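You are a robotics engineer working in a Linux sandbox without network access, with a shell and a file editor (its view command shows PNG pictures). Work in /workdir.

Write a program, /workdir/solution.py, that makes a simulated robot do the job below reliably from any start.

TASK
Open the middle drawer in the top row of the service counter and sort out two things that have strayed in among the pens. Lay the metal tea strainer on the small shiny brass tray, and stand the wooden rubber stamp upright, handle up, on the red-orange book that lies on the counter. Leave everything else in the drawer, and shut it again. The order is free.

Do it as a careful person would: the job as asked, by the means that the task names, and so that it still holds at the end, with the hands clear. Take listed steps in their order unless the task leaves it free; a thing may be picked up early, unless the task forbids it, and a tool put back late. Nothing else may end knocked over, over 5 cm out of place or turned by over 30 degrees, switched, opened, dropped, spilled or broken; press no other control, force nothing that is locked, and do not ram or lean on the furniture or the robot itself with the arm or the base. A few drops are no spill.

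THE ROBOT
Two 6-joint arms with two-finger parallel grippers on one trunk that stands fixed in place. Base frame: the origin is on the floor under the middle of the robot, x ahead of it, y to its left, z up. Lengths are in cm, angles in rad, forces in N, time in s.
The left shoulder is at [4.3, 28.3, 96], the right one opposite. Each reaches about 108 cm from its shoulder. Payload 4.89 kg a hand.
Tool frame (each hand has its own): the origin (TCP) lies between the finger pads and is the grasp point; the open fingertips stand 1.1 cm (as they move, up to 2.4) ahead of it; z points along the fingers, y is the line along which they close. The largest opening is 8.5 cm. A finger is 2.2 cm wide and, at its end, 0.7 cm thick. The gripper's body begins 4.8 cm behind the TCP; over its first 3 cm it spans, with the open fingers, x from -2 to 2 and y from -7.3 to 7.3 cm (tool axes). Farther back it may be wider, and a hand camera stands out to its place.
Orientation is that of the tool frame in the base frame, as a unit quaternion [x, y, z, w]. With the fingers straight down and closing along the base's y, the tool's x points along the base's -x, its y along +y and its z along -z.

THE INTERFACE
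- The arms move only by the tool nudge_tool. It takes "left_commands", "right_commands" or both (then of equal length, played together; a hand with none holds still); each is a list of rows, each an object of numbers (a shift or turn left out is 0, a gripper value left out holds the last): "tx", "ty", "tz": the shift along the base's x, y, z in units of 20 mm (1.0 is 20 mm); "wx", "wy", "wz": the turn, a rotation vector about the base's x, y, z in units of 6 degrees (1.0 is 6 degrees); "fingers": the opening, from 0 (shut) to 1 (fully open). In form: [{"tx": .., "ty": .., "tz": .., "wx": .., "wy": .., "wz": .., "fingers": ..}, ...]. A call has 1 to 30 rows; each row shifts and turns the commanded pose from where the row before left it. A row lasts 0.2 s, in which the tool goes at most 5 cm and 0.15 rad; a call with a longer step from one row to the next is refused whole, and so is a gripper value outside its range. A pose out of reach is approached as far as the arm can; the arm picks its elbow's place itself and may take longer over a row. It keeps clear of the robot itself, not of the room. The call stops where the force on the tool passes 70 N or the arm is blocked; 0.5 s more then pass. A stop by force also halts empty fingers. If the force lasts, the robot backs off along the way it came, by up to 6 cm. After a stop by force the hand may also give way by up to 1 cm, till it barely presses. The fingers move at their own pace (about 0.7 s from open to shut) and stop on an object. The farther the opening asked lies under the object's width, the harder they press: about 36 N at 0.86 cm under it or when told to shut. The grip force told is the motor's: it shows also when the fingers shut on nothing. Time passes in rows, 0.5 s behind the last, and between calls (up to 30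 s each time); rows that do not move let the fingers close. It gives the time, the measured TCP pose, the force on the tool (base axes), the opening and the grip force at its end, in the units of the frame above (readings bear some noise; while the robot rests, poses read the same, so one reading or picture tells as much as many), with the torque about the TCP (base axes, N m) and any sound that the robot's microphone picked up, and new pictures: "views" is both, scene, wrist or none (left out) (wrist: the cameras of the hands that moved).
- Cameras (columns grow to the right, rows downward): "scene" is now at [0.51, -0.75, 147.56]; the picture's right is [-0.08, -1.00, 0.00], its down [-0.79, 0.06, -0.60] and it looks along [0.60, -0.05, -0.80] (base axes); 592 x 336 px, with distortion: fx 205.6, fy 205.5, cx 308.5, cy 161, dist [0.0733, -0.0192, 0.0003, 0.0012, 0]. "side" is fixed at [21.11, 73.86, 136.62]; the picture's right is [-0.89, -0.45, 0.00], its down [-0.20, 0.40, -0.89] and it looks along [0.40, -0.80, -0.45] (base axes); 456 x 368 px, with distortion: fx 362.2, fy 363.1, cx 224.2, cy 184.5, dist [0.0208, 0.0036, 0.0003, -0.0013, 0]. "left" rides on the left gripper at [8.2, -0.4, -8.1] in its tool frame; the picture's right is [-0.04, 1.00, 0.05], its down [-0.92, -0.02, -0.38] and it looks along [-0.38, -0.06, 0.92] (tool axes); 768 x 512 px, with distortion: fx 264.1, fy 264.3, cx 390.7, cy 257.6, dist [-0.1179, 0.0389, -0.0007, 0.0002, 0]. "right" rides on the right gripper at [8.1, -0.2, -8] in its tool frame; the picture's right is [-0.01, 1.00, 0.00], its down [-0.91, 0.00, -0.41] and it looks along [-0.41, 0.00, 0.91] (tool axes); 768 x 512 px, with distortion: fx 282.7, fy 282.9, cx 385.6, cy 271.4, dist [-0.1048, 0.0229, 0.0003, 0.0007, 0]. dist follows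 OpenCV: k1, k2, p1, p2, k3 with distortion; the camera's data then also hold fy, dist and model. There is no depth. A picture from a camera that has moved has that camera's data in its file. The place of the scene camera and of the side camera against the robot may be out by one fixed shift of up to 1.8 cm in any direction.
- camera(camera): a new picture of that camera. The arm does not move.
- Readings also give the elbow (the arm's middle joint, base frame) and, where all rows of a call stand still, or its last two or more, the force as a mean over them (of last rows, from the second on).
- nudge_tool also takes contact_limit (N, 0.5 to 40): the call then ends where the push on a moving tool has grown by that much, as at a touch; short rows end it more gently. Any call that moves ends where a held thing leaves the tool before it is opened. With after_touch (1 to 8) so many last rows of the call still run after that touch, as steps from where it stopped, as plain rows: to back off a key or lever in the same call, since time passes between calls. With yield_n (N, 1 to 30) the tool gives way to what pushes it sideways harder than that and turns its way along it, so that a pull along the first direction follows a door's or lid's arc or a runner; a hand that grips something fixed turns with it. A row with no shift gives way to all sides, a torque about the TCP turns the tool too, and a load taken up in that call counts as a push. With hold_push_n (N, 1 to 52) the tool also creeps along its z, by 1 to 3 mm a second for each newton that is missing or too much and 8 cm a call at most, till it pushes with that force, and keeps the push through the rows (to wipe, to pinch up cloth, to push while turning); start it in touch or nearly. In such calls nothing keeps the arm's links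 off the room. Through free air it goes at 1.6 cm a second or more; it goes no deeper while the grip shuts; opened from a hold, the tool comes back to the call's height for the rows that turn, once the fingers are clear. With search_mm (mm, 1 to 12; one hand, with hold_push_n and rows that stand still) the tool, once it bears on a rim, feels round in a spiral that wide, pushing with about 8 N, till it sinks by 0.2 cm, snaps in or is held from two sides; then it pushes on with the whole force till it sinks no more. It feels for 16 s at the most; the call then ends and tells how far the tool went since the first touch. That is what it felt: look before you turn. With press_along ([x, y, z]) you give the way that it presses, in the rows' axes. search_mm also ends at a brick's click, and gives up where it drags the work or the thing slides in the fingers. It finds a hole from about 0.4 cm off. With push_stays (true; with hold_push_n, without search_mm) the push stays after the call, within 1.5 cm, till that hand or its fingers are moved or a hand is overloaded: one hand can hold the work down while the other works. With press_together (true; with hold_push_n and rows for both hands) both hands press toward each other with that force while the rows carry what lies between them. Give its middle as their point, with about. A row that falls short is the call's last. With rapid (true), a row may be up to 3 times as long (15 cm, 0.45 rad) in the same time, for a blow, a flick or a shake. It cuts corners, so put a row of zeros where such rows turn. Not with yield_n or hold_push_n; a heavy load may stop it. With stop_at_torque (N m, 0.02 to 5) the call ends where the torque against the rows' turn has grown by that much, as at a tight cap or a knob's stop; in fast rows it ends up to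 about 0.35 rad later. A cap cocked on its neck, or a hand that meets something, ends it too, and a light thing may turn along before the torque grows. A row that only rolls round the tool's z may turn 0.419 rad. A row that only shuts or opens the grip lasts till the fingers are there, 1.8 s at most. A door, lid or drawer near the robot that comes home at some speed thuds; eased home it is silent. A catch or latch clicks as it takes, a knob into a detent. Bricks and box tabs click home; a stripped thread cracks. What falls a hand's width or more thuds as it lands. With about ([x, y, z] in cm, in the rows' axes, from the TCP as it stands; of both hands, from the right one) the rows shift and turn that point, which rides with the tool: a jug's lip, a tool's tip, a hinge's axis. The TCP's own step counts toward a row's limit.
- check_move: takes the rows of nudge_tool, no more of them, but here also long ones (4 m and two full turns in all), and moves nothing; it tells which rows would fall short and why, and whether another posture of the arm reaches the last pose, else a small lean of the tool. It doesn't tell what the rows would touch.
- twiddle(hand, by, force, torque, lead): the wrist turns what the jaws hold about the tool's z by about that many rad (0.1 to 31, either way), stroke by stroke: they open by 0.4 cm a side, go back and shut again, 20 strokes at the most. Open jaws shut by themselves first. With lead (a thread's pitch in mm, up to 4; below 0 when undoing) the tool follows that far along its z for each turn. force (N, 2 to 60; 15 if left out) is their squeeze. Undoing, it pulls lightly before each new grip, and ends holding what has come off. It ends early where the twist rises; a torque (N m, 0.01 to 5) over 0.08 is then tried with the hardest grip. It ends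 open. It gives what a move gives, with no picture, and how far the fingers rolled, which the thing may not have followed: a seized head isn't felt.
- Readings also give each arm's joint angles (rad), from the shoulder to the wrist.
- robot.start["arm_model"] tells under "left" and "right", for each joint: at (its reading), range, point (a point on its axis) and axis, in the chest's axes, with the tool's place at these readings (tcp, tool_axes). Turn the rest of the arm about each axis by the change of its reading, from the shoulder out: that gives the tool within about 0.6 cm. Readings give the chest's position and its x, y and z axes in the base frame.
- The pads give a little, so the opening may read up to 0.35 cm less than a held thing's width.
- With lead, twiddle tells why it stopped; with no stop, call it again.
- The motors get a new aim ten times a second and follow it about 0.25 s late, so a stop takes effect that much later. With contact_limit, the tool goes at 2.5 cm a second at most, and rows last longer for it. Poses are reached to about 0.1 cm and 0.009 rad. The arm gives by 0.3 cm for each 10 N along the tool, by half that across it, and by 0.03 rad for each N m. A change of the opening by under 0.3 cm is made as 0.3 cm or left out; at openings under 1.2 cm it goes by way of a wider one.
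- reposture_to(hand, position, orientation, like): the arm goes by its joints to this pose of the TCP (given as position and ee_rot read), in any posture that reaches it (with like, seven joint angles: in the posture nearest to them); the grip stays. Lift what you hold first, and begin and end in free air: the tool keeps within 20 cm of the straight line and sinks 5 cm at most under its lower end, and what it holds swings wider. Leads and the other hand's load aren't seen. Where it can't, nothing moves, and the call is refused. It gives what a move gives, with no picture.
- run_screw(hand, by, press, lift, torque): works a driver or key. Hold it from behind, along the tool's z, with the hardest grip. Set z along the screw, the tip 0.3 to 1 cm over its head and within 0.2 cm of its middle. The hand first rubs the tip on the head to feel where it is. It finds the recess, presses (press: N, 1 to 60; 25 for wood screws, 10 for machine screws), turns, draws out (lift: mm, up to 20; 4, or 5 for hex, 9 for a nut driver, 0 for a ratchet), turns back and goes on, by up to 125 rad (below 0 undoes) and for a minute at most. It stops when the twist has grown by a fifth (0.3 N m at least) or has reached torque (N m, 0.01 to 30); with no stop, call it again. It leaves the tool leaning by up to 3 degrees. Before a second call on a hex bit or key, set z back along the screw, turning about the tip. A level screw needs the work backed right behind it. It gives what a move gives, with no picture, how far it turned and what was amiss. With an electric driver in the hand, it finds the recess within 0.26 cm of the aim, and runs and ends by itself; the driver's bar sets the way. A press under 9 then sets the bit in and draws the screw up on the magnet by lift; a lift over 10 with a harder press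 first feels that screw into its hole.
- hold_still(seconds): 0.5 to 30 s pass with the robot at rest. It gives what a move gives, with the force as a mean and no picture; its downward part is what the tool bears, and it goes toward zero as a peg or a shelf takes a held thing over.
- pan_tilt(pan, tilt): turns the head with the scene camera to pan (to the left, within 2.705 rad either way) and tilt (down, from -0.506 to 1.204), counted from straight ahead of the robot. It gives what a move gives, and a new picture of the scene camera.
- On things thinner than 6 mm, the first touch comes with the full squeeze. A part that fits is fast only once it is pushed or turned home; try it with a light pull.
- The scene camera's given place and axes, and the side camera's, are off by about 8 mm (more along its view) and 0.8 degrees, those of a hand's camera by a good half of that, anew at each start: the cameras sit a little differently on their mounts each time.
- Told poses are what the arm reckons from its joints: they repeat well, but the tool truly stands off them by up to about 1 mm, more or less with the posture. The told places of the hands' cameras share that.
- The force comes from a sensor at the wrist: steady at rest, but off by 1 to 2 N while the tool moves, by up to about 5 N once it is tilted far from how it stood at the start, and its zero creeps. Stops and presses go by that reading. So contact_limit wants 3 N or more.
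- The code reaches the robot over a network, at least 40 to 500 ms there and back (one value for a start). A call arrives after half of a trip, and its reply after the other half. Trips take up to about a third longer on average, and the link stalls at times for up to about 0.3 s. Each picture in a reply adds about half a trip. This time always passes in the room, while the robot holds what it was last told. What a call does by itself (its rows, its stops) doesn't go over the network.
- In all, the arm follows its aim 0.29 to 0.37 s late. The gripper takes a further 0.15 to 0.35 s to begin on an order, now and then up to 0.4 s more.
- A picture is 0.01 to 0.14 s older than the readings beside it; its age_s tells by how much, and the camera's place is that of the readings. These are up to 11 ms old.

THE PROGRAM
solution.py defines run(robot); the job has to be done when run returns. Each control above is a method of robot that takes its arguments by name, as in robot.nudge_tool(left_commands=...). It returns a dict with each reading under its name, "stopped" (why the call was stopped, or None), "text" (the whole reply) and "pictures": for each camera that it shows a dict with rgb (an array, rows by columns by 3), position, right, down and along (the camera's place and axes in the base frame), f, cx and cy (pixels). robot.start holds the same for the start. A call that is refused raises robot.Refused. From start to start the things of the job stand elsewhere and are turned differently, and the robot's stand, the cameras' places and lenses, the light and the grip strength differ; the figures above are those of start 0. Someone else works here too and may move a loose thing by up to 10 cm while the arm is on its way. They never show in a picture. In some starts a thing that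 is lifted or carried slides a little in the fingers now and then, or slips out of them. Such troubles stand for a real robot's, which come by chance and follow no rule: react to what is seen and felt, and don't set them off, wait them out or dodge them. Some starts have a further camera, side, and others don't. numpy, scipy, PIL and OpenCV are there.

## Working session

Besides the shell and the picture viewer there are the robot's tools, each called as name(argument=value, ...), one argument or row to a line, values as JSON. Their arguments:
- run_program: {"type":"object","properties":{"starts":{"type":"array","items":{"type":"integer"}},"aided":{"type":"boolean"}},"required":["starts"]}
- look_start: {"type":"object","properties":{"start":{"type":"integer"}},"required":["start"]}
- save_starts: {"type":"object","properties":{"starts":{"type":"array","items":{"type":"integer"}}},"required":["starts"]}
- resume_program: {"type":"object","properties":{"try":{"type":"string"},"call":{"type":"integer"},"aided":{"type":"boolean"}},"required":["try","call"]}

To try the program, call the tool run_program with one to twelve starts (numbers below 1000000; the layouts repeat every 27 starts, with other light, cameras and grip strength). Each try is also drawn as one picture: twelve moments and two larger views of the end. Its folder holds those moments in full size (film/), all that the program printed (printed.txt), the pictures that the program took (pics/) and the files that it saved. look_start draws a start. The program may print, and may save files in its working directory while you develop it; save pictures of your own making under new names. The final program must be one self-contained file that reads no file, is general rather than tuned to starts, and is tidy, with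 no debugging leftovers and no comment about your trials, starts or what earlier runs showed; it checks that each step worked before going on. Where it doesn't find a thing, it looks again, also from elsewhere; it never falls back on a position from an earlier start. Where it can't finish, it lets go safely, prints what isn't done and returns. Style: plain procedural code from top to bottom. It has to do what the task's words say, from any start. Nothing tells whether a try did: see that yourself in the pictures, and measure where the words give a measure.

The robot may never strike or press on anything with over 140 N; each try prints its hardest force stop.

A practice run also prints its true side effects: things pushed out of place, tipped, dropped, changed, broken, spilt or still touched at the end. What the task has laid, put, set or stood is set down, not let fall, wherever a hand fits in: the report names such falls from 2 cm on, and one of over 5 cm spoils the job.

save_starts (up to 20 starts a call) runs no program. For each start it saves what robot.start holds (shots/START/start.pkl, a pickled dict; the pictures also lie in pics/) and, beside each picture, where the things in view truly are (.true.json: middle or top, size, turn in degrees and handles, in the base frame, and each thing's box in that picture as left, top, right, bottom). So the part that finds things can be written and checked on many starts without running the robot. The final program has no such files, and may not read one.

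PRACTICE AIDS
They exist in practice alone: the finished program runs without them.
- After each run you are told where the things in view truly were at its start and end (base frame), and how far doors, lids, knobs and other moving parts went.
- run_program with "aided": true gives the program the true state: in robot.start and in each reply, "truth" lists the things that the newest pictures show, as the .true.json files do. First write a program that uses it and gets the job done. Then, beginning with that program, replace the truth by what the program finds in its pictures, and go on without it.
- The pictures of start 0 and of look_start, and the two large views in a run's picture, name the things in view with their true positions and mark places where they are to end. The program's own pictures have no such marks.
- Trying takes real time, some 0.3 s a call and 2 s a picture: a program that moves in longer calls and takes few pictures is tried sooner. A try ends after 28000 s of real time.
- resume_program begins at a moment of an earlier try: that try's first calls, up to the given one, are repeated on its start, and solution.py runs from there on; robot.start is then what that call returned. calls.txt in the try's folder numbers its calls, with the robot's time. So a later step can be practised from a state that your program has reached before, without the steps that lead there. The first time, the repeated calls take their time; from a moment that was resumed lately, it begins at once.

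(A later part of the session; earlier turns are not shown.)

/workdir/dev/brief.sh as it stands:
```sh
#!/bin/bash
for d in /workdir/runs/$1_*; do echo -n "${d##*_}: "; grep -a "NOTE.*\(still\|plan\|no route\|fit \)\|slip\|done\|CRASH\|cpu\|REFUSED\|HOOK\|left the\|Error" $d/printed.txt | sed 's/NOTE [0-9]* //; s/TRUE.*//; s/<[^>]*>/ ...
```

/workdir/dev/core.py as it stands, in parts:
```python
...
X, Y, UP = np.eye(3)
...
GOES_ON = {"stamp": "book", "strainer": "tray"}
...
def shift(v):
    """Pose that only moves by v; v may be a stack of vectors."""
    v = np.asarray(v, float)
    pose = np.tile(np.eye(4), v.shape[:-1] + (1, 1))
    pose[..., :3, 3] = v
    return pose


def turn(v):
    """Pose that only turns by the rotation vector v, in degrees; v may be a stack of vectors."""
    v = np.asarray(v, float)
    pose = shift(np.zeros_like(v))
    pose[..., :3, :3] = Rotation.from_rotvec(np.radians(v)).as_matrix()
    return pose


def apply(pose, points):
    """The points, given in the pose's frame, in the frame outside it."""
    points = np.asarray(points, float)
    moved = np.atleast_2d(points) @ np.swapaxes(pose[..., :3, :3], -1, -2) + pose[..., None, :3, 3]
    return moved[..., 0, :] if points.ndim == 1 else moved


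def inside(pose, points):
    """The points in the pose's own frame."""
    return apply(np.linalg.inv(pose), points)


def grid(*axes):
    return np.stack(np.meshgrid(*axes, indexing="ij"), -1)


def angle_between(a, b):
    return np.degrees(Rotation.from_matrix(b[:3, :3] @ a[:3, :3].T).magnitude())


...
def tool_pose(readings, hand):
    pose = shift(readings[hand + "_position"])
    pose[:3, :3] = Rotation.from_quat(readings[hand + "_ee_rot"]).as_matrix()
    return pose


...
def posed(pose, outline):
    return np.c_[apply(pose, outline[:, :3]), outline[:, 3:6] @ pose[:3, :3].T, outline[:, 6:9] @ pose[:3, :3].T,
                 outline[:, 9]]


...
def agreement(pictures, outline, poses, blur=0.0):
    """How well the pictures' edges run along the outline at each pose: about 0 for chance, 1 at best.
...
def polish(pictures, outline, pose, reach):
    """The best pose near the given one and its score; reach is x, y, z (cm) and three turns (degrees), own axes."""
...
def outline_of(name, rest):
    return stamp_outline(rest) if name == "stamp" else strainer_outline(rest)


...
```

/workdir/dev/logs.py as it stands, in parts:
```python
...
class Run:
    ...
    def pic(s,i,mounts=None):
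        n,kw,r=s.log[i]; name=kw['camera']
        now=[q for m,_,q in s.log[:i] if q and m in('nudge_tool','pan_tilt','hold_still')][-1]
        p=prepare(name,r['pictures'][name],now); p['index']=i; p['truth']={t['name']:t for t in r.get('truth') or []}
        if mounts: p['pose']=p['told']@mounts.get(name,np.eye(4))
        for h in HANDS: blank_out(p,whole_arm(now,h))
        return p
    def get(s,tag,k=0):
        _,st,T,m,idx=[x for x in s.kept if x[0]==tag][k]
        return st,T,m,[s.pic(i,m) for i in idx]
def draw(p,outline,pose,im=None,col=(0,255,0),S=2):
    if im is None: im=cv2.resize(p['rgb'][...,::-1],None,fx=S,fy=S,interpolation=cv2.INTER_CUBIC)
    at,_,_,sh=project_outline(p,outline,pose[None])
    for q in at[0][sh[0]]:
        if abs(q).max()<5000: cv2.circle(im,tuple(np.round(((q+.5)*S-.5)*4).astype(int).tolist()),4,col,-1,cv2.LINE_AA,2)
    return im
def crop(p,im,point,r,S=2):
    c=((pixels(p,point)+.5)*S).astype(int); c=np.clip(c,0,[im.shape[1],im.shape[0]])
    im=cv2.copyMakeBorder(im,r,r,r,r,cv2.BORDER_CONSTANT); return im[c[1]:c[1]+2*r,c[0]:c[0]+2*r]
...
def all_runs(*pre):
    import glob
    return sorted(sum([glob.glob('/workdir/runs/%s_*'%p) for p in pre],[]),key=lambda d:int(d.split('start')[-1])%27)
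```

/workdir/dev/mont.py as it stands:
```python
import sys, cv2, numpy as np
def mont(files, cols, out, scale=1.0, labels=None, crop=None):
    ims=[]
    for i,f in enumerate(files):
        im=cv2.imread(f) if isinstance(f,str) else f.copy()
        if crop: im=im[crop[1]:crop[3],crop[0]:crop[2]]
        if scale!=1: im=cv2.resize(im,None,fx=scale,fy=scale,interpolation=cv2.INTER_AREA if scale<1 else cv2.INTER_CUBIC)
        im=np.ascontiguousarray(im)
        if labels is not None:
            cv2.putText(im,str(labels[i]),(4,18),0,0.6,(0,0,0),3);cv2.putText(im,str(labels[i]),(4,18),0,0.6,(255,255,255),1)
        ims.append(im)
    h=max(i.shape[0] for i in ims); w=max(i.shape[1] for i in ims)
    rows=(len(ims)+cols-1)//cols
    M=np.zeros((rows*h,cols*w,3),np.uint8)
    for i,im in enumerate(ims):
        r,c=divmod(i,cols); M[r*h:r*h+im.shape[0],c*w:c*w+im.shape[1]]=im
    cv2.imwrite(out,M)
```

run_program(
  starts=[28,29,30,31,32,34,39,40,41,46,43,35],
  aided=true,
)

```text
start 28: the program ran to its end; ended at 353 s after 208 calls; force stops 0; side effects: none; picture: runs/013_start28/film.png
truly, at the start (base frame, cm): middle top drawer middle [80.3, -12.1, 61.7], slid to 0.0 (shut 0.0, open 40.0); book middle [89.0, 5.8, 85.7], turned -110.0 degrees; brass tray top [79.5, -30.4, 85.0], turned 37.0 degrees; brass tray middle [79.5, -30.4, 85.3], turned 37.0 degrees; cover of slow sundays middle [89.0, 5.7, 87.0], turned to -0.0 degrees (shut 0.0, open 178.0)
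truly, at the end (base frame, cm): middle top drawer middle [80.3, -12.1, 61.7], slid to 0.0 (shut 0.0, open 40.0); rubber stamp middle [89.3, 5.6, 91.1], turned -109.0 degrees; book middle [89.0, 5.8, 85.7], turned -93.0 degrees; tea strainer middle [79.4, -30.1, 87.4], turned -136.0 degrees; brass tray top [79.5, -30.4, 85.0], turned 37.0 degrees
truly, parts that move: middle top drawer slides from 0 (shut) to 400 (open) mm: 0 at the start, 0 to 392.8 on the way, 0 at the end; cover of slow sundays turns from 0 (shut) to 178 (open) degrees: -0 at the start, -0 to -0 on the way, -0 at the end; middle second drawer slides from 0 (shut) to 400 (open) mm: 0 at the start, 0 to 0 on the way, 0 at the end; left top drawer slides from 0 (shut) to 400 (open) mm: 45.4 at the start, 45.4 to 45.4 on the way, 45.4 at the end; towel warmer door turns from 0 (shut) to 110 (open) degrees: 0 at the start, 0 to 0 on the way, 0 at the end; towel warmer switch turns from 0 (shut) to 44 (open) degrees: 0 at the start, 0 to 0 on the way, 0 at the end; ink pad lid turns from 0 (shut) to 120 (open) degrees: -0 at the start, -0 to -0 on the way, -0 at the end; right top drawer slides from 0 (shut) to 400 (open) mm: 0 at the start, 0 to 0 on the way, 0 at the end

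start 29: the program ran to its end; ended at 321 s after 189 calls; force stops 0; side effects: none; picture: runs/013_start29/film.png
truly, at the start (base frame, cm): middle top drawer middle [82.8, 7.1, 61.5], slid to 0.0 (shut 0.0, open 40.0); book middle [88.3, 28.5, 85.5], turned -76.0 degrees; brass tray top [82.9, -24.0, 84.7], turned 67.0 degrees; brass tray middle [82.9, -24.0, 85.0], turned 67.0 degrees
truly, at the end (base frame, cm): middle top drawer middle [82.8, 7.1, 61.5], slid to 0.02 (shut 0.0, open 40.0); rubber stamp middle [88.6, 28.3, 90.8], turned 103.0 degrees; book middle [88.3, 28.5, 85.5], turned -67.0 degrees; tea strainer middle [83.0, -23.5, 87.1], turned -113.0 degrees; brass tray top [82.9, -24.0, 84.7], turned 67.0 degrees
truly, parts that move: middle top drawer slides from 0 (shut) to 400 (open) mm: 0 at the start, 0 to 394.9 on the way, 0.2 at the end; cover of slow sundays turns from 0 (shut) to 178 (open) degrees: -0 at the start, -0 to -0 on the way, -0 at the end; towel warmer switch turns from 0 (shut) to 44 (open) degrees: 0 at the start, 0 to 0 on the way, 0 at the end; middle second drawer slides from 0 (shut) to 400 (open) mm: 73.6 at the start, 73.6 to 73.6 on the way, 73.6 at the end; towel warmer door turns from 0 (shut) to 110 (open) degrees: 0 at the start, 0 to 0 on the way, 0 at the end; right top drawer slides from 0 (shut) to 400 (open) mm: 0 at the start, 0 to 0 on the way, 0 at the end

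start 30: the program ran to its end; ended at 291 s after 186 calls; force stops 0; side effects: none; picture: runs/013_start30/film.png
truly, at the start (base frame, cm): middle top drawer middle [81.3, 3.7, 61.6], slid to 0.0 (shut 0.0, open 40.0); book middle [87.3, 22.6, 85.6], turned -98.0 degrees; brass tray top [77.3, -5.3, 84.8], turned 116.0 degrees; brass tray middle [77.3, -5.3, 85.1], turned 116.0 degrees; cover of slow sundays middle [87.2, 22.4, 86.9], turned to -0.0 degrees (shut 0.0, open 178.0)
truly, at the end (base frame, cm): middle top drawer middle [81.3, 3.7, 61.6], slid to 0.0 (shut 0.0, open 40.0); rubber stamp middle [87.4, 22.5, 90.9], turned -38.0 degrees; book middle [87.3, 22.6, 85.6], turned -89.0 degrees; tea strainer middle [77.4, -5.5, 87.2], turned 116.0 degrees; brass tray top [77.3, -5.3, 84.8], turned 116.0 degrees
truly, parts that move: middle top drawer slides from 0 (shut) to 400 (open) mm: 0 at the start, 0 to 394.5 on the way, 0 at the end; cover of slow sundays turns from 0 (shut) to 178 (open) degrees: -0 at the start, -0 to -0 on the way, -0 at the end; towel warmer switch turns from 0 (shut) to 44 (open) degrees: 0 at the start, 0 to 0 on the way, 0 at the end; middle second drawer slides from 0 (shut) to 400 (open) mm: 0 at the start, 0 to 0 on the way, 0 at the end; left top drawer slides from 0 (shut) to 400 (open) mm: 0 at the start, 0 to 0 on the way, 0 at the end; towel warmer door turns from 0 (shut) to 110 (open) degrees: 0 at the start, 0 to 0 on the way, 0 at the end; lamp button slides from 0 (shut) to 2 (open) mm: -0 at the start, -0 to -0 on the way, -0 at the end; right top drawer slides from 0 (shut) to 400 (open) mm: 0 at the start, 0 to 0 on the way, 0 at the end

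start 31: the program ran to its end; ended at 337 s after 184 calls; force stops 0; side effects: none; picture: runs/013_start31/film.png
truly, at the start (base frame, cm): middle top drawer middle [85.4, 2.3, 63.1], slid to 3.41 (shut 0.0, open 40.0); book middle [95.3, 19.4, 87.1], turned -72.0 degrees; tea strainer middle [79.5, -11.3, 61.8], turned -4.0 degrees; brass tray top [80.5, -5.1, 86.4], turned -51.0 degrees; brass tray middle [80.5, -5.1, 86.7], turned -51.0 degrees
truly, at the end (base frame, cm): middle top drawer middle [88.8, 2.4, 63.1], slid to 0.01 (shut 0.0, open 40.0); rubber stamp middle [95.4, 19.3, 92.5], turned 47.0 degrees; book middle [95.3, 19.4, 87.1], turned -68.0 degrees; tea strainer middle [80.3, -4.9, 88.8], turned -51.0 degrees; brass tray top [80.5, -5.1, 86.4], turned -51.0 degrees
truly, parts that move: middle top drawer slides from 0 (shut) to 400 (open) mm: 34.1 at the start, 0.1 to 393.1 on the way, 0.1 at the end; cover of slow sundays turns from 0 (shut) to 178 (open) degrees: -0 at the start, -0 to -0 on the way, -0 at the end; lamp button slides from 0 (shut) to 2 (open) mm: -0 at the start, -0 to -0 on the way, -0 at the end; middle second drawer slides from 0 (shut) to 400 (open) mm: 0 at the start, 0 to 0 on the way, 0 at the end; left top drawer slides from 0 (shut) to 400 (open) mm: 0 at the start, 0 to 0 on the way, 0 at the end; towel warmer door turns from 0 (shut) to 110 (open) degrees: 0 at the start, 0 to 0 on the way, 0 at the end; towel warmer switch turns from 0 (shut) to 44 (open) degrees: 0 at the start, 0 to 0 on the way, 0 at the end; ink pad lid turns from 0 (shut) to 120 (open) degrees: -0 at the start, -0 to -0 on the way, -0 at the end

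start 32: the program ran to its end; ended at 320 s after 185 calls; force stops 0; side effects: none; picture: runs/013_start32/film.png
truly, at the start (base frame, cm): middle top drawer middle [77.4, -4.9, 61.8], slid to 7.16 (shut 0.0, open 40.0); rubber stamp middle [66.8, -0.5, 62.0], turned 23.0 degrees; book middle [91.2, 13.7, 85.8], turned -103.0 degrees; brass tray top [81.3, -11.4, 85.1], turned 156.0 degrees; cover of slow sundays middle [91.2, 13.6, 87.1], turned to -0.0 degrees (shut 0.0, open 178.0); brass tray middle [81.3, -11.4, 85.4], turned 156.0 degrees
truly, at the end (base frame, cm): middle top drawer middle [84.5, -4.9, 61.8], slid to 0.0 (shut 0.0, open 40.0); rubber stamp middle [91.1, 13.8, 91.2], turned 121.0 degrees; book middle [91.2, 13.7, 85.8], turned -116.0 degrees; tea strainer middle [81.3, -11.3, 87.4], turned -24.0 degrees; brass tray top [81.3, -11.4, 85.1], turned 156.0 degrees
truly, parts that move: middle top drawer slides from 0 (shut) to 400 (open) mm: 71.6 at the start, -0 to 395.2 on the way, 0 at the end; cover of slow sundays turns from 0 (shut) to 178 (open) degrees: -0 at the start, -0 to -0 on the way, -0 at the end; middle second drawer slides from 0 (shut) to 400 (open) mm: 59.5 at the start, 59.5 to 59.5 on the way, 59.5 at the end; towel warmer door turns from 0 (shut) to 110 (open) degrees: 0 at the start, 0 to 0 on the way, 0 at the end; ink pad lid turns from 0 (shut) to 120 (open) degrees: -0 at the start, -0 to -0 on the way, -0 at the end; towel warmer switch turns from 0 (shut) to 44 (open) degrees: 0 at the start, 0 to 0 on the way, 0 at the end; right top drawer slides from 0 (shut) to 400 (open) mm: 0 at the start, 0 to 0 on the way, 0 at the end

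start 34: the program ran to its end; ended at 322 s after 197 calls; force stops 0; side effects: none; picture: runs/013_start34/film.png
truly, at the start (base frame, cm): middle top drawer middle [83.7, 1.5, 62.8], slid to 5.42 (shut 0.0, open 40.0); rubber stamp middle [81.8, -4.3, 62.9], turned 1.0 degrees; book middle [96.7, 19.1, 86.8], turned -88.0 degrees; brass tray top [97.8, -1.1, 86.0], turned 162.0 degrees; cover of slow sundays middle [96.7, 18.9, 88.1], turned to -0.0 degrees (shut 0.0, open 178.0)
truly, at the end (base frame, cm): middle top drawer middle [89.1, 1.8, 62.8], slid to 0.0 (shut 0.0, open 40.0); rubber stamp middle [96.8, 19.0, 92.1], turned 41.0 degrees; book middle [96.7, 19.1, 86.8], turned -80.0 degrees; tea strainer middle [98.0, -1.3, 88.4], turned -18.0 degrees; brass tray top [97.8, -1.1, 86.0], turned 162.0 degrees
truly, parts that move: middle top drawer slides from 0 (shut) to 400 (open) mm: 54.2 at the start, -0 to 395.7 on the way, 0 at the end; cover of slow sundays turns from 0 (shut) to 178 (open) degrees: -0 at the start, -0 to -0 on the way, -0 at the end; middle second drawer slides from 0 (shut) to 400 (open) mm: 0 at the start, 0 to 0 on the way, 0 at the end; towel warmer door turns from 0 (shut) to 110 (open) degrees: 0 at the start, 0 to 0 on the way, 0 at the end; lamp button slides from 0 (shut) to 2 (open) mm: -0 at the start, -0 to -0 on the way, -0 at the end; ink pad lid turns from 0 (shut) to 120 (open) degrees: -0 at the start, -0 to -0 on the way, -0 at the end; towel warmer switch turns from 0 (shut) to 44 (open) degrees: 0 at the start, 0 to 0 on the way, 0 at the end; left top drawer slides from 0 (shut) to 400 (open) mm: 0 at the start, 0 to 0 on the way, 0 at the end

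start 39: the program ran to its end; ended at 302 s after 189 calls; force stops 0; side effects: none; picture: runs/013_start39/film.png
truly, at the start (base frame, cm): middle top drawer middle [85.3, 4.1, 61.3], slid to 0.0 (shut 0.0, open 40.0); book middle [90.0, 23.8, 85.3], turned -70.0 degrees; brass tray top [80.3, -16.2, 84.6], turned -172.0 degrees; brass tray middle [80.3, -16.2, 84.9], turned -172.0 degrees
truly, at the end (base frame, cm): middle top drawer middle [85.3, 4.1, 61.3], slid to 0.0 (shut 0.0, open 40.0); rubber stamp middle [90.1, 23.8, 90.7], turned 80.0 degrees; book middle [90.0, 23.8, 85.3], turned -60.0 degrees; tea strainer middle [80.5, -16.1, 87.0], turned -173.0 degrees; brass tray top [80.3, -16.2, 84.6], turned -172.0 degrees
truly, parts that move: middle top drawer slides from 0 (shut) to 400 (open) mm: 0 at the start, 0 to 392 on the way, 0 at the end; cover of slow sundays turns from 0 (shut) to 178 (open) degrees: -0 at the start, -0 to -0 on the way, -0 at the end; middle second drawer slides from 0 (shut) to 400 (open) mm: 0 at the start, 0 to 0 on the way, 0 at the end; towel warmer door turns from 0 (shut) to 110 (open) degrees: 0 at the start, 0 to 0 on the way, 0 at the end; towel warmer switch turns from 0 (shut) to 44 (open) degrees: 0 at the start, 0 to 0 on the way, 0 at the end; ink pad lid turns from 0 (shut) to 120 (open) degrees: -0 at the start, -0 to -0 on the way, -0 at the end; right top drawer slides from 0 (shut) to 400 (open) mm: 0 at the start, 0 to 0 on the way, 0 at the end; left top drawer slides from 0 (shut) to 400 (open) mm: 0 at the start, 0 to 0 on the way, 0 at the end

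start 40: the program ran to its end; ended at 365 s after 188 calls; force stops 0; side effects: none; picture: runs/013_start40/film.png
truly, at the start (base frame, cm): middle top drawer middle [83.8, 2.2, 62.6], slid to 0.0 (shut 0.0, open 40.0); book middle [87.9, 23.1, 86.6], turned -88.0 degrees; brass tray top [76.9, -22.7, 85.8], turned -25.0 degrees; brass tray middle [76.9, -22.7, 86.1], turned -25.0 degrees; cover of slow sundays middle [87.9, 22.9, 87.9], turned to -0.0 degrees (shut 0.0, open 178.0)
truly, at the end (base frame, cm): middle top drawer middle [83.8, 2.2, 62.6], slid to 0.0 (shut 0.0, open 40.0); rubber stamp middle [87.9, 23.2, 91.9], turned -163.0 degrees; book middle [87.9, 23.1, 86.6], turned -96.0 degrees; tea strainer middle [77.3, -22.6, 88.2], turned 155.0 degrees; brass tray top [76.9, -22.7, 85.8], turned -25.0 degrees
truly, parts that move: middle top drawer slides from 0 (shut) to 400 (open) mm: 0 at the start, 0 to 393.4 on the way, 0 at the end; cover of slow sundays turns from 0 (shut) to 178 (open) degrees: -0 at the start, -0 to -0 on the way, -0 at the end; towel warmer door turns from 0 (shut) to 110 (open) degrees: 0 at the start, 0 to 0 on the way, 0 at the end; middle second drawer slides from 0 (shut) to 400 (open) mm: 0 at the start, 0 to 0 on the way, 0 at the end; lamp button slides from 0 (shut) to 2 (open) mm: -0 at the start, -0 to -0 on the way, -0 at the end; right top drawer slides from 0 (shut) to 400 (open) mm: 0 at the start, 0 to 0 on the way, 0 at the end; towel warmer switch turns from 0 (shut) to 44 (open) degrees: 0 at the start, 0 to 0 on the way, 0 at the end

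start 41: the program ran to its end; ended at 311 s after 181 calls; force stops 0; side effects: none; picture: runs/013_start41/film.png
truly, at the start (base frame, cm): middle top drawer middle [78.7, 9.0, 61.3], slid to 7.73 (shut 0.0, open 40.0); rubber stamp middle [83.4, 16.7, 61.5], turned -140.0 degrees; book middle [93.4, 27.7, 85.4], turned -78.0 degrees; tea strainer middle [85.2, -1.2, 60.0], turned -177.0 degrees; brass tray top [80.3, -8.6, 84.6], turned 6.0 degrees; brass tray middle [80.3, -8.6, 84.9], turned 6.0 degrees
truly, at the end (base frame, cm): middle top drawer middle [86.4, 9.7, 61.3], slid to 0.0 (shut 0.0, open 40.0); rubber stamp middle [93.6, 27.5, 90.7], turned -122.0 degrees; book middle [93.4, 27.7, 85.4], turned -71.0 degrees; tea strainer middle [80.3, -8.7, 87.0], turned -174.0 degrees; brass tray top [80.3, -8.6, 84.6], turned 6.0 degrees
truly, parts that move: middle top drawer slides from 0 (shut) to 400 (open) mm: 77.3 at the start, 0 to 393.3 on the way, 0 at the end; cover of slow sundays turns from 0 (shut) to 178 (open) degrees: -0 at the start, -0 to -0 on the way, -0 at the end; towel warmer switch turns from 0 (shut) to 44 (open) degrees: 0 at the start, 0 to 0 on the way, 0 at the end; middle second drawer slides from 0 (shut) to 400 (open) mm: 0 at the start, 0 to 0 on the way, 0 at the end; towel warmer door turns from 0 (shut) to 110 (open) degrees: 0 at the start, 0 to 0 on the way, 0 at the end; lamp button slides from 0 (shut) to 2 (open) mm: -0 at the start, -0 to -0 on the way, -0 at the end; ink pad lid turns from 0 (shut) to 120 (open) degrees: -0 at the start, -0 to -0 on the way, -0 at the end; right top drawer slides from 0 (shut) to 400 (open) mm: 0 at the start, 0 to 0 on the way, 0 at the end

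start 46: the program ran to its end; ended at 300 s after 189 calls; force stops 0; side effects: none; picture: runs/013_start46/film.png
truly, at the start (base frame, cm): middle top drawer middle [74.0, -10.3, 62.2], slid to 4.67 (shut 0.0, open 40.0); rubber stamp middle [64.2, -13.1, 62.3], turned 37.0 degrees; book middle [89.8, 9.7, 86.2], turned -100.0 degrees; brass tray top [78.9, -44.5, 85.4], turned 105.0 degrees; brass tray middle [78.9, -44.5, 85.7], turned 105.0 degrees; cover of slow sundays middle [89.8, 9.5, 87.5], turned to -0.0 degrees (shut 0.0, open 178.0); loan card middle [99.0, -36.5, 85.1], turned -106.0 degrees
truly, at the end (base frame, cm): middle top drawer middle [78.7, -10.8, 62.2], slid to 0.0 (shut 0.0, open 40.0); rubber stamp middle [90.1, 9.7, 91.5], turned 155.0 degrees; book middle [89.8, 9.7, 86.2], turned -76.0 degrees; tea strainer middle [78.8, -44.5, 87.8], turned 107.0 degrees; brass tray top [78.9, -44.5, 85.4], turned 105.0 degrees
truly, parts that move: middle top drawer slides from 0 (shut) to 400 (open) mm: 46.7 at the start, -0 to 393.2 on the way, 0 at the end; cover of slow sundays turns from 0 (shut) to 178 (open) degrees: -0 at the start, -0 to -0 on the way, -0 at the end; middle second drawer slides from 0 (shut) to 400 (open) mm: 0 at the start, 0 to 0 on the way, 0 at the end; towel warmer door turns from 0 (shut) to 110 (open) degrees: 0 at the start, 0 to 0 on the way, 0 at the end; towel warmer switch turns from 0 (shut) to 44 (open) degrees: 0 at the start, 0 to 0 on the way, 0 at the end; ink pad lid turns from 0 (shut) to 120 (open) degrees: -0 at the start, -0 to -0 on the way, -0 at the end; right top drawer slides from 0 (shut) to 400 (open) mm: 60.3 at the start, 60.3 to 60.3 on the way, 60.3 at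 the end; lamp button slides from 0 (shut) to 2 (open) mm: -0 at the start, -0 to -0 on the way, -0 at the end

start 43: the program ran to its end; ended at 293 s after 184 calls; force stops 0; side effects: none; picture: runs/013_start43/film.png
truly, at the start (base frame, cm): middle top drawer middle [82.2, 1.6, 61.9], slid to 0.0 (shut 0.0, open 40.0); book middle [87.7, 20.5, 85.9], turned -99.0 degrees; brass tray top [90.6, -3.2, 85.2], turned -48.0 degrees; cover of slow sundays middle [87.7, 20.4, 87.2], turned to -0.0 degrees (shut 0.0, open 178.0)
truly, at the end (base frame, cm): middle top drawer middle [82.2, 1.6, 61.9], slid to 0.0 (shut 0.0, open 40.0); rubber stamp middle [87.5, 20.5, 91.3], turned -40.0 degrees; book middle [87.7, 20.5, 85.9], turned -110.0 degrees; tea strainer middle [90.5, -3.2, 87.5], turned 133.0 degrees; brass tray top [90.6, -3.2, 85.2], turned -48.0 degrees
truly, parts that move: middle top drawer slides from 0 (shut) to 400 (open) mm: 0 at the start, 0 to 392.3 on the way, 0 at the end; cover of slow sundays turns from 0 (shut) to 178 (open) degrees: -0 at the start, -0 to -0 on the way, -0 at the end; middle second drawer slides from 0 (shut) to 400 (open) mm: 0 at the start, 0 to 0 on the way, 0 at the end; right top drawer slides from 0 (shut) to 400 (open) mm: 61.3 at the start, 61.3 to 61.3 on the way, 61.3 at the end; towel warmer door turns from 0 (shut) to 110 (open) degrees: 0 at the start, 0 to 0 on the way, 0 at the end; lamp button slides from 0 (shut) to 2 (open) mm: -0 at the start, -0 to -0 on the way, -0 at the end; towel warmer switch turns from 0 (shut) to 44 (open) degrees: 0 at the start, 0 to 0 on the way, 0 at the end; ink pad lid turns from 0 (shut) to 120 (open) degrees: -0 at the start, -0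 to -0 on the way, -0 at the end

start 35: the program ran to its end; ended at 290 s after 191 calls; force stops 0; side effects: none; picture: runs/013_start35/film.png
truly, at the start (base frame, cm): middle top drawer middle [93.0, -42.1, 61.3], slid to 5.95 (shut 0.0, open 40.0); book middle [108.2, -22.3, 85.3], turned -96.0 degrees; brass tray top [96.2, -79.8, 84.6], turned 152.0 degrees
truly, at the end (base frame, cm): middle top drawer middle [98.9, -42.1, 61.3], slid to 0.0 (shut 0.0, open 40.0); rubber stamp middle [108.3, -22.3, 90.7], turned 143.0 degrees; book middle [108.2, -22.3, 85.3], turned -85.0 degrees; tea strainer middle [96.4, -79.8, 87.0], turned 153.0 degrees; brass tray top [96.2, -79.8, 84.6], turned 152.0 degrees
truly, parts that move: middle top drawer slides from 0 (shut) to 400 (open) mm: 59.5 at the start, 0 to 395.7 on the way, 0 at the end; middle second drawer slides from 0 (shut) to 400 (open) mm: 0 at the start, 0 to 0 on the way, 0 at the end; cover of slow sundays turns from 0 (shut) to 178 (open) degrees: -0 at the start, -0 to -0 on the way, -0 at the end; towel warmer door turns from 0 (shut) to 110 (open) degrees: 0 at the start, 0 to 0 on the way, 0 at the end; lamp button slides from 0 (shut) to 2 (open) mm: -0 at the start, -0 to -0 on the way, -0 at the end; towel warmer switch turns from 0 (shut) to 44 (open) degrees: 0 at the start, 0 to 0 on the way, 0 at the end; right top drawer slides from 0 (shut) to 400 (open) mm: 0 at the start, 0 to 0 on the way, 0 at the end; ink pad lid turns from 0 (shut) to 120 (open) degrees: -0 at the start, -0 to -0 on the way, -0 at the end
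```

```bash
cd /workdir && dev/brief.sh 013
```

```text
start28: fit R 0.44 |fit S 0.33 |plan S right 0.59 2.70 725 86 |still S 0.42 |still S 0.40 |still book 0.67 |fit S 0.37 |fit R 0.44 |plan R right 1.09 6.40 438 9 |still R 0.55 |still R 0.56 | call 122 202.2 right 9 [42.4, -24.26, 66.2] F [0.1, 0.2, -0|The R slipped out of the fingers.|fit R 0.46 |plan R right 1.08 6.40 438 10 |still R 0.56 |still R 0.57 |still tray 0.62 |fit R 0.44 |fit S 0.37 |All done.|c
start29: fit R 0.39 |fit S 0.30 |plan S left 0.22 2.70 796 88 |still S 0.26 |still S 0.33 |still book 0.69 |fit S 0.30 |fit R 0.44 |plan R right 0.43 1.60 491 41 |still R 0.45 |still R 0.43 |still tray 0.54 |fit R 0.32 |fit S 0.30 |All done.|cpu 29.2|
start30: fit R 0.40 |fit S 0.30 |plan S left 0.02 2.70 709 9 |still S 0.33 |still S 0.32 |still book 0.70 |fit S 0.35 |fit R 0.40 |plan R left 0.09 1.60 742 9 |still R 0.63 |still R 0.57 |still tray 0.60 |fit R 0.43 |fit S 0.35 |All done.|cpu 24.5|
start31: fit R 0.40 |fit S 0.37 |plan S left 0.84 2.70 162 38 |still S 0.34 |still S 0.33 |still book 0.49 |fit S 0.32 |fit R 0.39 |plan R right 0.37 1.60 556 12 |still R 0.59 |still R 0.56 |still tray 0.53 |fit R 0.40 |fit S 0.33 |All done.|cpu 22.4|
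start32: fit R 0.45 |fit S 0.28 |plan S left 0.62 2.70 630 39 |still S 0.36 |still S 0.32 |still book 0.45 |fit S 0.28 |fit R 0.45 |plan R right 0.32 1.60 539 13 |still R 0.59 |still R 0.53 |still tray 0.64 |fit R 0.39 |fit S 0.32 |All done.|cpu 23.5|
start34: fit R 0.47 |fit S 0.32 |plan S left 0.63 2.70 1618 188 |still S 0.36 |still S 0.26 |still book 0.70 |fit S 0.35 |fit R 0.45 |plan R left 1.61 1.60 278 187 |still R 0.51 |still R 0.57 |still tray 0.28 |fit R 0.39 |fit S 0.36 |All done.|cpu 37.8|
start35: fit R 0.41 |fit S 0.46 |plan S right 2.03 2.70 160 21 |still S 0.51 |still S 0.42 |still book 0.24 |fit S 0.34 |fit R 0.42 |plan R right 1.55 6.40 81 11 |still R 0.59 |still R 0.58 |still tray 0.68 |fit R 0.41 |fit S 0.36 |All done.|cpu 22.9|
start39: fit R 0.42 |fit S 0.34 |plan S left 0.38 2.70 474 21 |still S 0.41 |still S 0.34 |still book 0.69 |fit S 0.33 |fit R 0.50 |plan R right 0.21 1.60 609 25 |still R 0.43 |still R 0.36 |still tray 0.66 |fit R 0.44 |fit S 0.32 |All done.|cpu 24.9|
start40: fit R 0.45 |fit S 0.39 |plan S left 0.31 2.70 648 28 |still S 0.43 |still S 0.35 |still book 0.75 |fit S 0.33 |fit R 0.47 |plan R right 0.30 1.60 776 13 |still R 0.48 |still R 0.54 |still tray 0.56 |fit R 0.46 |fit S 0.33 |All done.|cpu 25.2|
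start41: fit R 0.48 |fit S 0.33 |plan S left 0.10 2.70 1227 31 |still S 0.51 |still S 0.50 |still book 0.71 |fit S 0.32 |fit R 0.48 |plan R left 0.26 1.60 749 12 |still R 0.65 |still R 0.63 |still tray 0.70 |fit R 0.42 |fit S 0.32 |All done.|cpu 24.1|
start43: fit R 0.47 |fit S 0.39 |plan S left 1.01 2.70 380 41 |still S 0.47 |still S 0.44 |still book 0.39 |fit S 0.35 |fit R 0.50 |plan R left 0.72 1.60 439 12 |still R 0.61 |still R 0.57 |still tray 0.41 |fit R 0.41 |fit S 0.33 |All done.|cpu 24.2|
start46: fit R 0.47 |fit S 0.27 |plan S left 0.37 2.70 717 11 |still S 0.38 |still S 0.30 |still book 0.52 |fit S 0.33 |fit R 0.47 |plan R right 0.46 1.60 741 35 |still R 0.62 |still R 0.60 |still tray 0.62 |fit R 0.47 |fit S 0.33 |All done.|cpu 26.9|
```

```bash
cd /workdir && grep -a -A14 "call 117 " runs/013_start28/printed.txt | cut -c1-260; grep -a "fit strainer" runs/013_start28/printed.txt; python3 - <<'E'
import sys; sys.path.insert(0,'dev')
from logs import *
r=Run('013_start28')
for i in range(119,123):
    n,kw,q=r.log[i]; print(i+1,n,q['text'][:0], q.get('stopped'), q['right_finger_force'],q['right_width'])
E
grep -ah "  call" runs/01[123]_*/printed.txt | grep -a " w " | sed 's/.* w [-0-9.]* *//' | sed 's/[0-9.]\+/N/g' | sort | uniq -c | sort -rn | head
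```

```text
  call 117 camera {'camera': 'right'}
NOTE 117 still strainer <[ 46.21 -26.2   60.43] yaw 155.5 tilt 13.7> 0.55  TRUE [46.3, -26.3, 60.4] 158.0 3
  call 118 194.1 right 11 [42.58, -24.17, 65.07] F [0.4, -0.1, -0.5] w 8.52 
  call 119 camera {'camera': 'right'}
NOTE 119 still strainer <[ 46.19 -26.15  60.43] yaw 156.1 tilt 13.7> 0.56  TRUE [46.3, -26.3, 60.4] 158.0 3
  call 120 197.4 right 10 [42.06, -24.35, 61.5] F [0.1, 0.0, 0.1] w 8.52 
  call 121 199.9 right 3 [42.06, -24.35, 61.51] F [0.0, 0.1, 0.3] w 6.57 
  call 122 202.2 right 9 [42.4, -24.26, 66.2] F [0.1, 0.2, -0.7] w 4.68 stopped in row 9 (right hand): the held thing left the tool; the commanded pose is now the measured one
  call 123 hold_still {'seconds': 0.8}
The strainer slipped out of the fingers.
  call 125 206.7 right 9 [43.64, -1.01, 81.06] F [0.5, -0.1, -0.4] w 0.0 
  call 126 camera {'camera': 'right'}
  call 128 209.3 right 5 [54.03, -1.55, 81.13] F [0.1, -0.3, -0.4] w 0.0 
  call 129 camera {'camera': 'right'}
  call 131 212.2 right 7 [52.93, -19.52, 81.09] F [-0.3, -0.2, -0.4] w 0.0 
NOTE 71 fit strainer <[ 46.26 -26.35  60.43] yaw 156.1 tilt 13.7> 0.44 (0.44)  TRUE [46.3, -26.3, 60.4] 158.0 3
NOTE 113 fit strainer <[ 46.31 -26.33  60.43] yaw 155.8 tilt 13.7> 0.44 (0.44)  TRUE [46.3, -26.3, 60.4] 158.0 3
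NOTE 135 fit strainer <[ 46.2  -25.96  60.43] yaw 159.1 tilt 13.7> 0.46 (0.46)  TRUE [46.1, -25.9, 60.4] 161.0 3
NOTE 166 fit strainer <[ 79.5  -30.21  87.43] yaw -137.2 tilt 13.7> 0.44 (0.44)  TRUE [79.4, -30.1, 87.4] -136.0 3
120 nudge_tool  None 0.0 8.52
121 nudge_tool  None 33.6 6.57
122 nudge_tool  stopped in row 9 (right hand): the held thing left the tool; the commanded pose is now the measured one 2.6 4.68
123 hold_still  None 24.6 0.0
   2689 
     34 stopped in row N (left hand): the force on the tool changed by as much as was asked; the commanded pose now lies on the row's line, as far along as the tool go
     23 stopped in row N (right hand): the force on the tool changed by as much as was asked; the commanded pose now lies on the row's line, as far along as the tool g
     15 heard: click|stopped in row N (right hand): the force on the tool changed by as much as was asked; the commanded pose now lies on the row's line, as far along 
      6 heard: click|stopped in row N (left hand): the force on the tool changed by as much as was asked; the commanded pose now lies on the row's line, as far along a
      6 heard: click
      2 stopped in row N (right hand): the force on the tool changed by as much as was asked; the commanded pose now lies on the row's line, as far along as the tool go
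      2 heard: click|stopped in row N (right hand): the force on the tool changed by as much as was asked; the commanded pose now lies on the row's line, as far along a
      1 stopped in row N (right hand): the held thing left the tool; the commanded pose is now the measured one
```

```bash
cd /workdir/dev && cat > t27.py <<'E'
from logs import *
for d in all_runs(*sys.argv[1:]):
    r=Run(d); T={}; g=None; out=[]
    for n,kw,q in r.log:
        if not q: continue
        for t in q.get('truth') or []: T[t['name']]=t
        if n=='nudge_tool':
            h='left' if 'left_commands' in kw else 'right'; now=q; f=kw[h+'_commands'][0].get('fingers')
            if f==0 and q[h+'_width']>1.3:
                name='rubber stamp' if abs(q[h+'_width']-2.7)<.5 else 'tea strainer'; g=(h,name,inside(tool_pose(q,h),T[name]['centre']),q[h+'_width'],T[name]['tilt'])
            elif f is not None: g=None
        if n=='camera' and g and any(t['name']==g[1] for t in q['truth']):
            e=inside(tool_pose(now,g[0]),T[g[1]]['centre'])-g[2]
            if np.linalg.norm(e[[0,2]])>.3 or abs(T[g[1]]['tilt']-g[4])>3: out.append('%s %s w %.2f>%.2f tilt %d>%d'%(g[1][-5:],e.round(1),g[3],now[g[0]+'_width'],g[4],T[g[1]]['tilt']))
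            g=None
    if out: print(d[-11:],*out)
E
python3 t27.py 011 012 013
```

```text
013_start28 stamp [-0.3 -0.2 -1.2] w 2.83>2.83 tilt 0>5 ainer [  1.1 -27.1  20.1] w 6.57>0.00 tilt 3>3
013_start29 ainer [-0.1 -0.   0.3] w 1.80>1.77 tilt 1>7
011_start15 stamp [-0.4 -0.1 -0.7] w 2.84>2.84 tilt 0>4 ainer [-0.   0.   0.5] w 1.82>1.82 tilt 3>21
011_start20 ainer [-0.  -0.2  0.6] w 1.84>1.72 tilt 2>27
011_start21 stamp [ 0.1 -0.1 -0. ] w 2.89>2.89 tilt 0>4
```

```bash
cd /workdir/dev && cat > t28.py <<'E'
from logs import *
ims=[];labels=[]
for d in all_runs(*sys.argv[1:]):
    r=Run(d); print(d[-11:],end=' ')
    for name,base in GOES_ON.items():
        ks=[k for k in r.kept if k[0]=='still '+base]; k=ks[0]; i=k[4][0]
        pre=[x for x in r.kept if x[0]=='still '+name and x[4][0]<i][-1]; j=pre[4][0]; h=r.log[j][1]['camera']
        G=np.linalg.inv(tool_pose(r.log[j+2][2],h))@pre[1]['things'][name]
        p=r.pic(i,k[3]); lie=shift(-pre[1]['things'][name][:3,3])@pre[1]['things'][name]
        piv=shift(1.2*UP)
        o=posed(np.linalg.inv(piv)@G,outline_of(name,np.eye(4))); T0=p['tool']@piv
        s0=polish([p],o,T0,(.25,0,.25,0,2,0))[1]
        g=grid(np.arange(-1.5,1.6,.25),np.arange(-1.8,1.9,.3),np.arange(-45,46,3)).reshape(-1,3)
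        poses=T0@shift(g[:,:1]*X+g[:,1:2]*UP)@turn(g[:,2:]*Y)
        sc=agreement([p],o,poses,.1)-.02*np.hypot(g[:,0],g[:,1])-.001*abs(g[:,2])
        P,s=polish([p],o,poses[sc.argmax()],(.2,.2,.3,3,3,3)); D=np.linalg.inv(T0)@P
        t=p['truth'][{'stamp':'rubber stamp','strainer':'tea strainer'}[name]]
        c=apply(P@np.linalg.inv(piv)@G,3.9*UP*(name=='stamp'))
        print('| %s %.2f>%.2f'%(name[-3:],s0,s),D[:3,3].round(1),round(angle_between(T0,P)),'err',np.linalg.norm(c-t['centre']).round(1),'tilt',t['tilt'],end=' ')
        if s-s0>.08: ims.append(crop(p,draw(p,o,P,draw(p,o,T0,col=(0,0,255),S=1),S=1),apply(T0,[1,0,1]),150,1)); labels.append(d[-7:])
    print()
mont(ims,5,'m0.png',1,labels)
E
python3 t28.py 011 012 013
```

```text
/012_start0 | amp 0.42>0.53 [ 0.2  0.1 -0.3] 7 err 0.4 tilt 1 | ner 0.53>0.57 [-0.2 -0.1 -0.1] 9 err 0.2 tilt 2 
013_start28 | amp 0.21>0.49 [-0.6 -0.1 -1.2] 5 err 0.2 tilt 5 | ner 0.39>0.64 [ 0.5 -0.  -0.5] 6 err 0.7 tilt 4 
013_start29 | amp 0.42>0.52 [-0.8 -0.1  1.7] 4 err 1.7 tilt 2 | ner 0.53>0.61 [0.1 0.2 0. ] 15 err 0.3 tilt 7 
013_start30 | amp 0.49>0.57 [ 0.5  0.  -0.5] 7 err 0.6 tilt 0 | ner 0.66>0.71 [ 0.   0.1 -0.4] 2 err 0.6 tilt 3 
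013_start31 | amp 0.40>0.49 [-0.4  0.1  1.2] 3 err 1.4 tilt 0 | ner 0.60>0.75 [-0.4  0.2 -0. ] 3 err 0.2 tilt 1 
013_start32 | amp 0.38>0.46 [ 0.4 -0.1 -0.5] 6 err 0.4 tilt 0 | ner 0.56>0.59 [-0.  -0.1 -0.2] 5 err 0.3 tilt 2 
/012_start6 | amp 0.44>0.48 [-0.2 -0.2  1. ] 6 err 1.3 tilt 0 | ner 0.41>0.77 [-0.5  0.3  0.1] 8 err 1.0 tilt 3 
013_start34 | amp 0.41>0.55 [ 0.2 -0.  -0.7] 21 err 1.0 tilt 0 | ner 0.52>0.56 [0.3 0.1 0.3] 5 err 0.4 tilt 2 
/012_start8 | amp 0.40>0.44 [-0.1 -0.1  0.5] 7 err 0.7 tilt 0 | ner 0.60>0.78 [-0.3 -0.1  0.7] 6 err 1.2 tilt 3 
013_start35 | amp 0.43>0.47 [-0.2  0.3 -0. ] 6 err 0.4 tilt 1 | ner 0.57>0.84 [ 0.1 -0.1  0.7] 7 err 0.8 tilt 2 
/012_start9 | amp 0.51>0.63 [ 0.  -0.  -0.6] 39 err 1.6 tilt 0 | ner 0.67>0.85 [0.2 0.2 0.6] 9 err 1.2 tilt 2 
012_start10 | amp 0.57>0.63 [-0.3  0.1  0.2] 7 err 0.2 tilt 1 | ner 0.63>0.72 [ 0.1  0.1 -0.3] 2 err 0.5 tilt 3 
012_start11 | amp 0.49>0.53 [-0.9 -0.   1.8] 4 err 2.1 tilt 0 | ner 0.33>0.53 [-0.1 -0.1 -0.6] 11 err 0.8 tilt 4 
013_start39 | amp 0.48>0.55 [-0.3  0.   0.9] 3 err 0.9 tilt 1 | ner 0.59>0.70 [-0.1  0.  -0.4] 3 err 0.7 tilt 3 
013_start40 | amp 0.54>0.55 [-0.  -0.  -0.3] 5 err 0.3 tilt 1 | ner 0.62>0.71 [ 0.3 -0.1 -0.7] 3 err 0.8 tilt 2 
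013_start41 | amp 0.46>0.59 [0.1 0.1 0.3] 5 err 0.3 tilt 0 | ner 0.55>0.58 [ 0.   0.1 -0.1] 6 err 0.1 tilt 2 
011_start15 | amp 0.35>0.57 [-1.   0.1 -0.3] 6 err 0.6 tilt 4 | ner 0.51>0.63 [0.5 0.  0.3] 22 err 0.3 tilt 21 
011_start16 | amp 0.45>0.47 [ 0.1 -0.1 -0.1] 4 err 0.1 tilt 1 | ner 0.54>0.70 [-1.4  0.2 -0.6] 6 err 1.6 tilt 3 
013_start43 | amp 0.43>0.49 [ 0.2  0.  -0.3] 6 err 0.1 tilt 0 | ner 0.36>0.69 [-1.4 -0.1 -0.2] 4 err 1.4 tilt 4 
011_start17 | amp 0.49>0.52 [ 0.2  0.  -0.4] 2 err 0.4 tilt 0 | ner 0.48>0.64 [ 0.7 -0.1 -0.1] 21 err 1.6 tilt 4 
011_start18 | amp 0.47>0.47 [-0.3 -0.1  1.1] 2 err 1.1 tilt 0 | ner 0.59>0.73 [ 0.6  0.1 -0.8] 3 err 0.9 tilt 2 
013_start46 | amp 0.57>0.62 [ 0.4 -0.1 -0.6] 4 err 0.5 tilt 1 | ner 0.60>0.67 [-0.3  0.1 -0.2] 3 err 0.3 tilt 3 
011_start20 | amp 0.31>0.42 [ 0.5  0.  -0.9] 10 err 0.7 tilt 1 | ner 0.44>0.70 [0.1 0.2 0.4] 21 err 0.3 tilt 27 
011_start21 | amp 0.41>0.61 [ 0.3 -0.2 -0.1] 8 err 0.2 tilt 4 | ner 0.57>0.58 [-0.3 -0.   0.1] 11 err 0.2 tilt 3 
012_start22 | amp 0.40>0.57 [ 0.3 -0.1 -0.6] 14 err 0.9 tilt 1 | ner 0.70>0.70 [ 0.   0.1 -0.3] 5 err 0.4 tilt 3 
012_start23 | amp 0.49>0.57 [ 0.1 -0.1 -0.1] 6 err 0.2 tilt 0 | ner 0.56>0.79 [-1.6 -0.1  1.5] 4 err 2.2 tilt 3 
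012_start24 | amp 0.31>0.40 [-0.4  0.   1.5] 4 err 1.5 tilt 1 | ner 0.35>0.55 [-0.1 -0.2  0.2] 5 err 0.3 tilt 5 
012_start25 | amp 0.47>0.57 [ 0.2  0.  -0.1] 7 err 0.2 tilt 1 | ner 0.55>0.59 [ 0.8 -0.  -0.2] 5 err 0.5 tilt 3 
012_start26 | amp 0.62>0.68 [-0.2  0.1 -0. ] 2 err 0.1 tilt 0 | ner 0.72>0.85 [ 0.   0.2 -0.3] 13 err 0.6 tilt 2 
```

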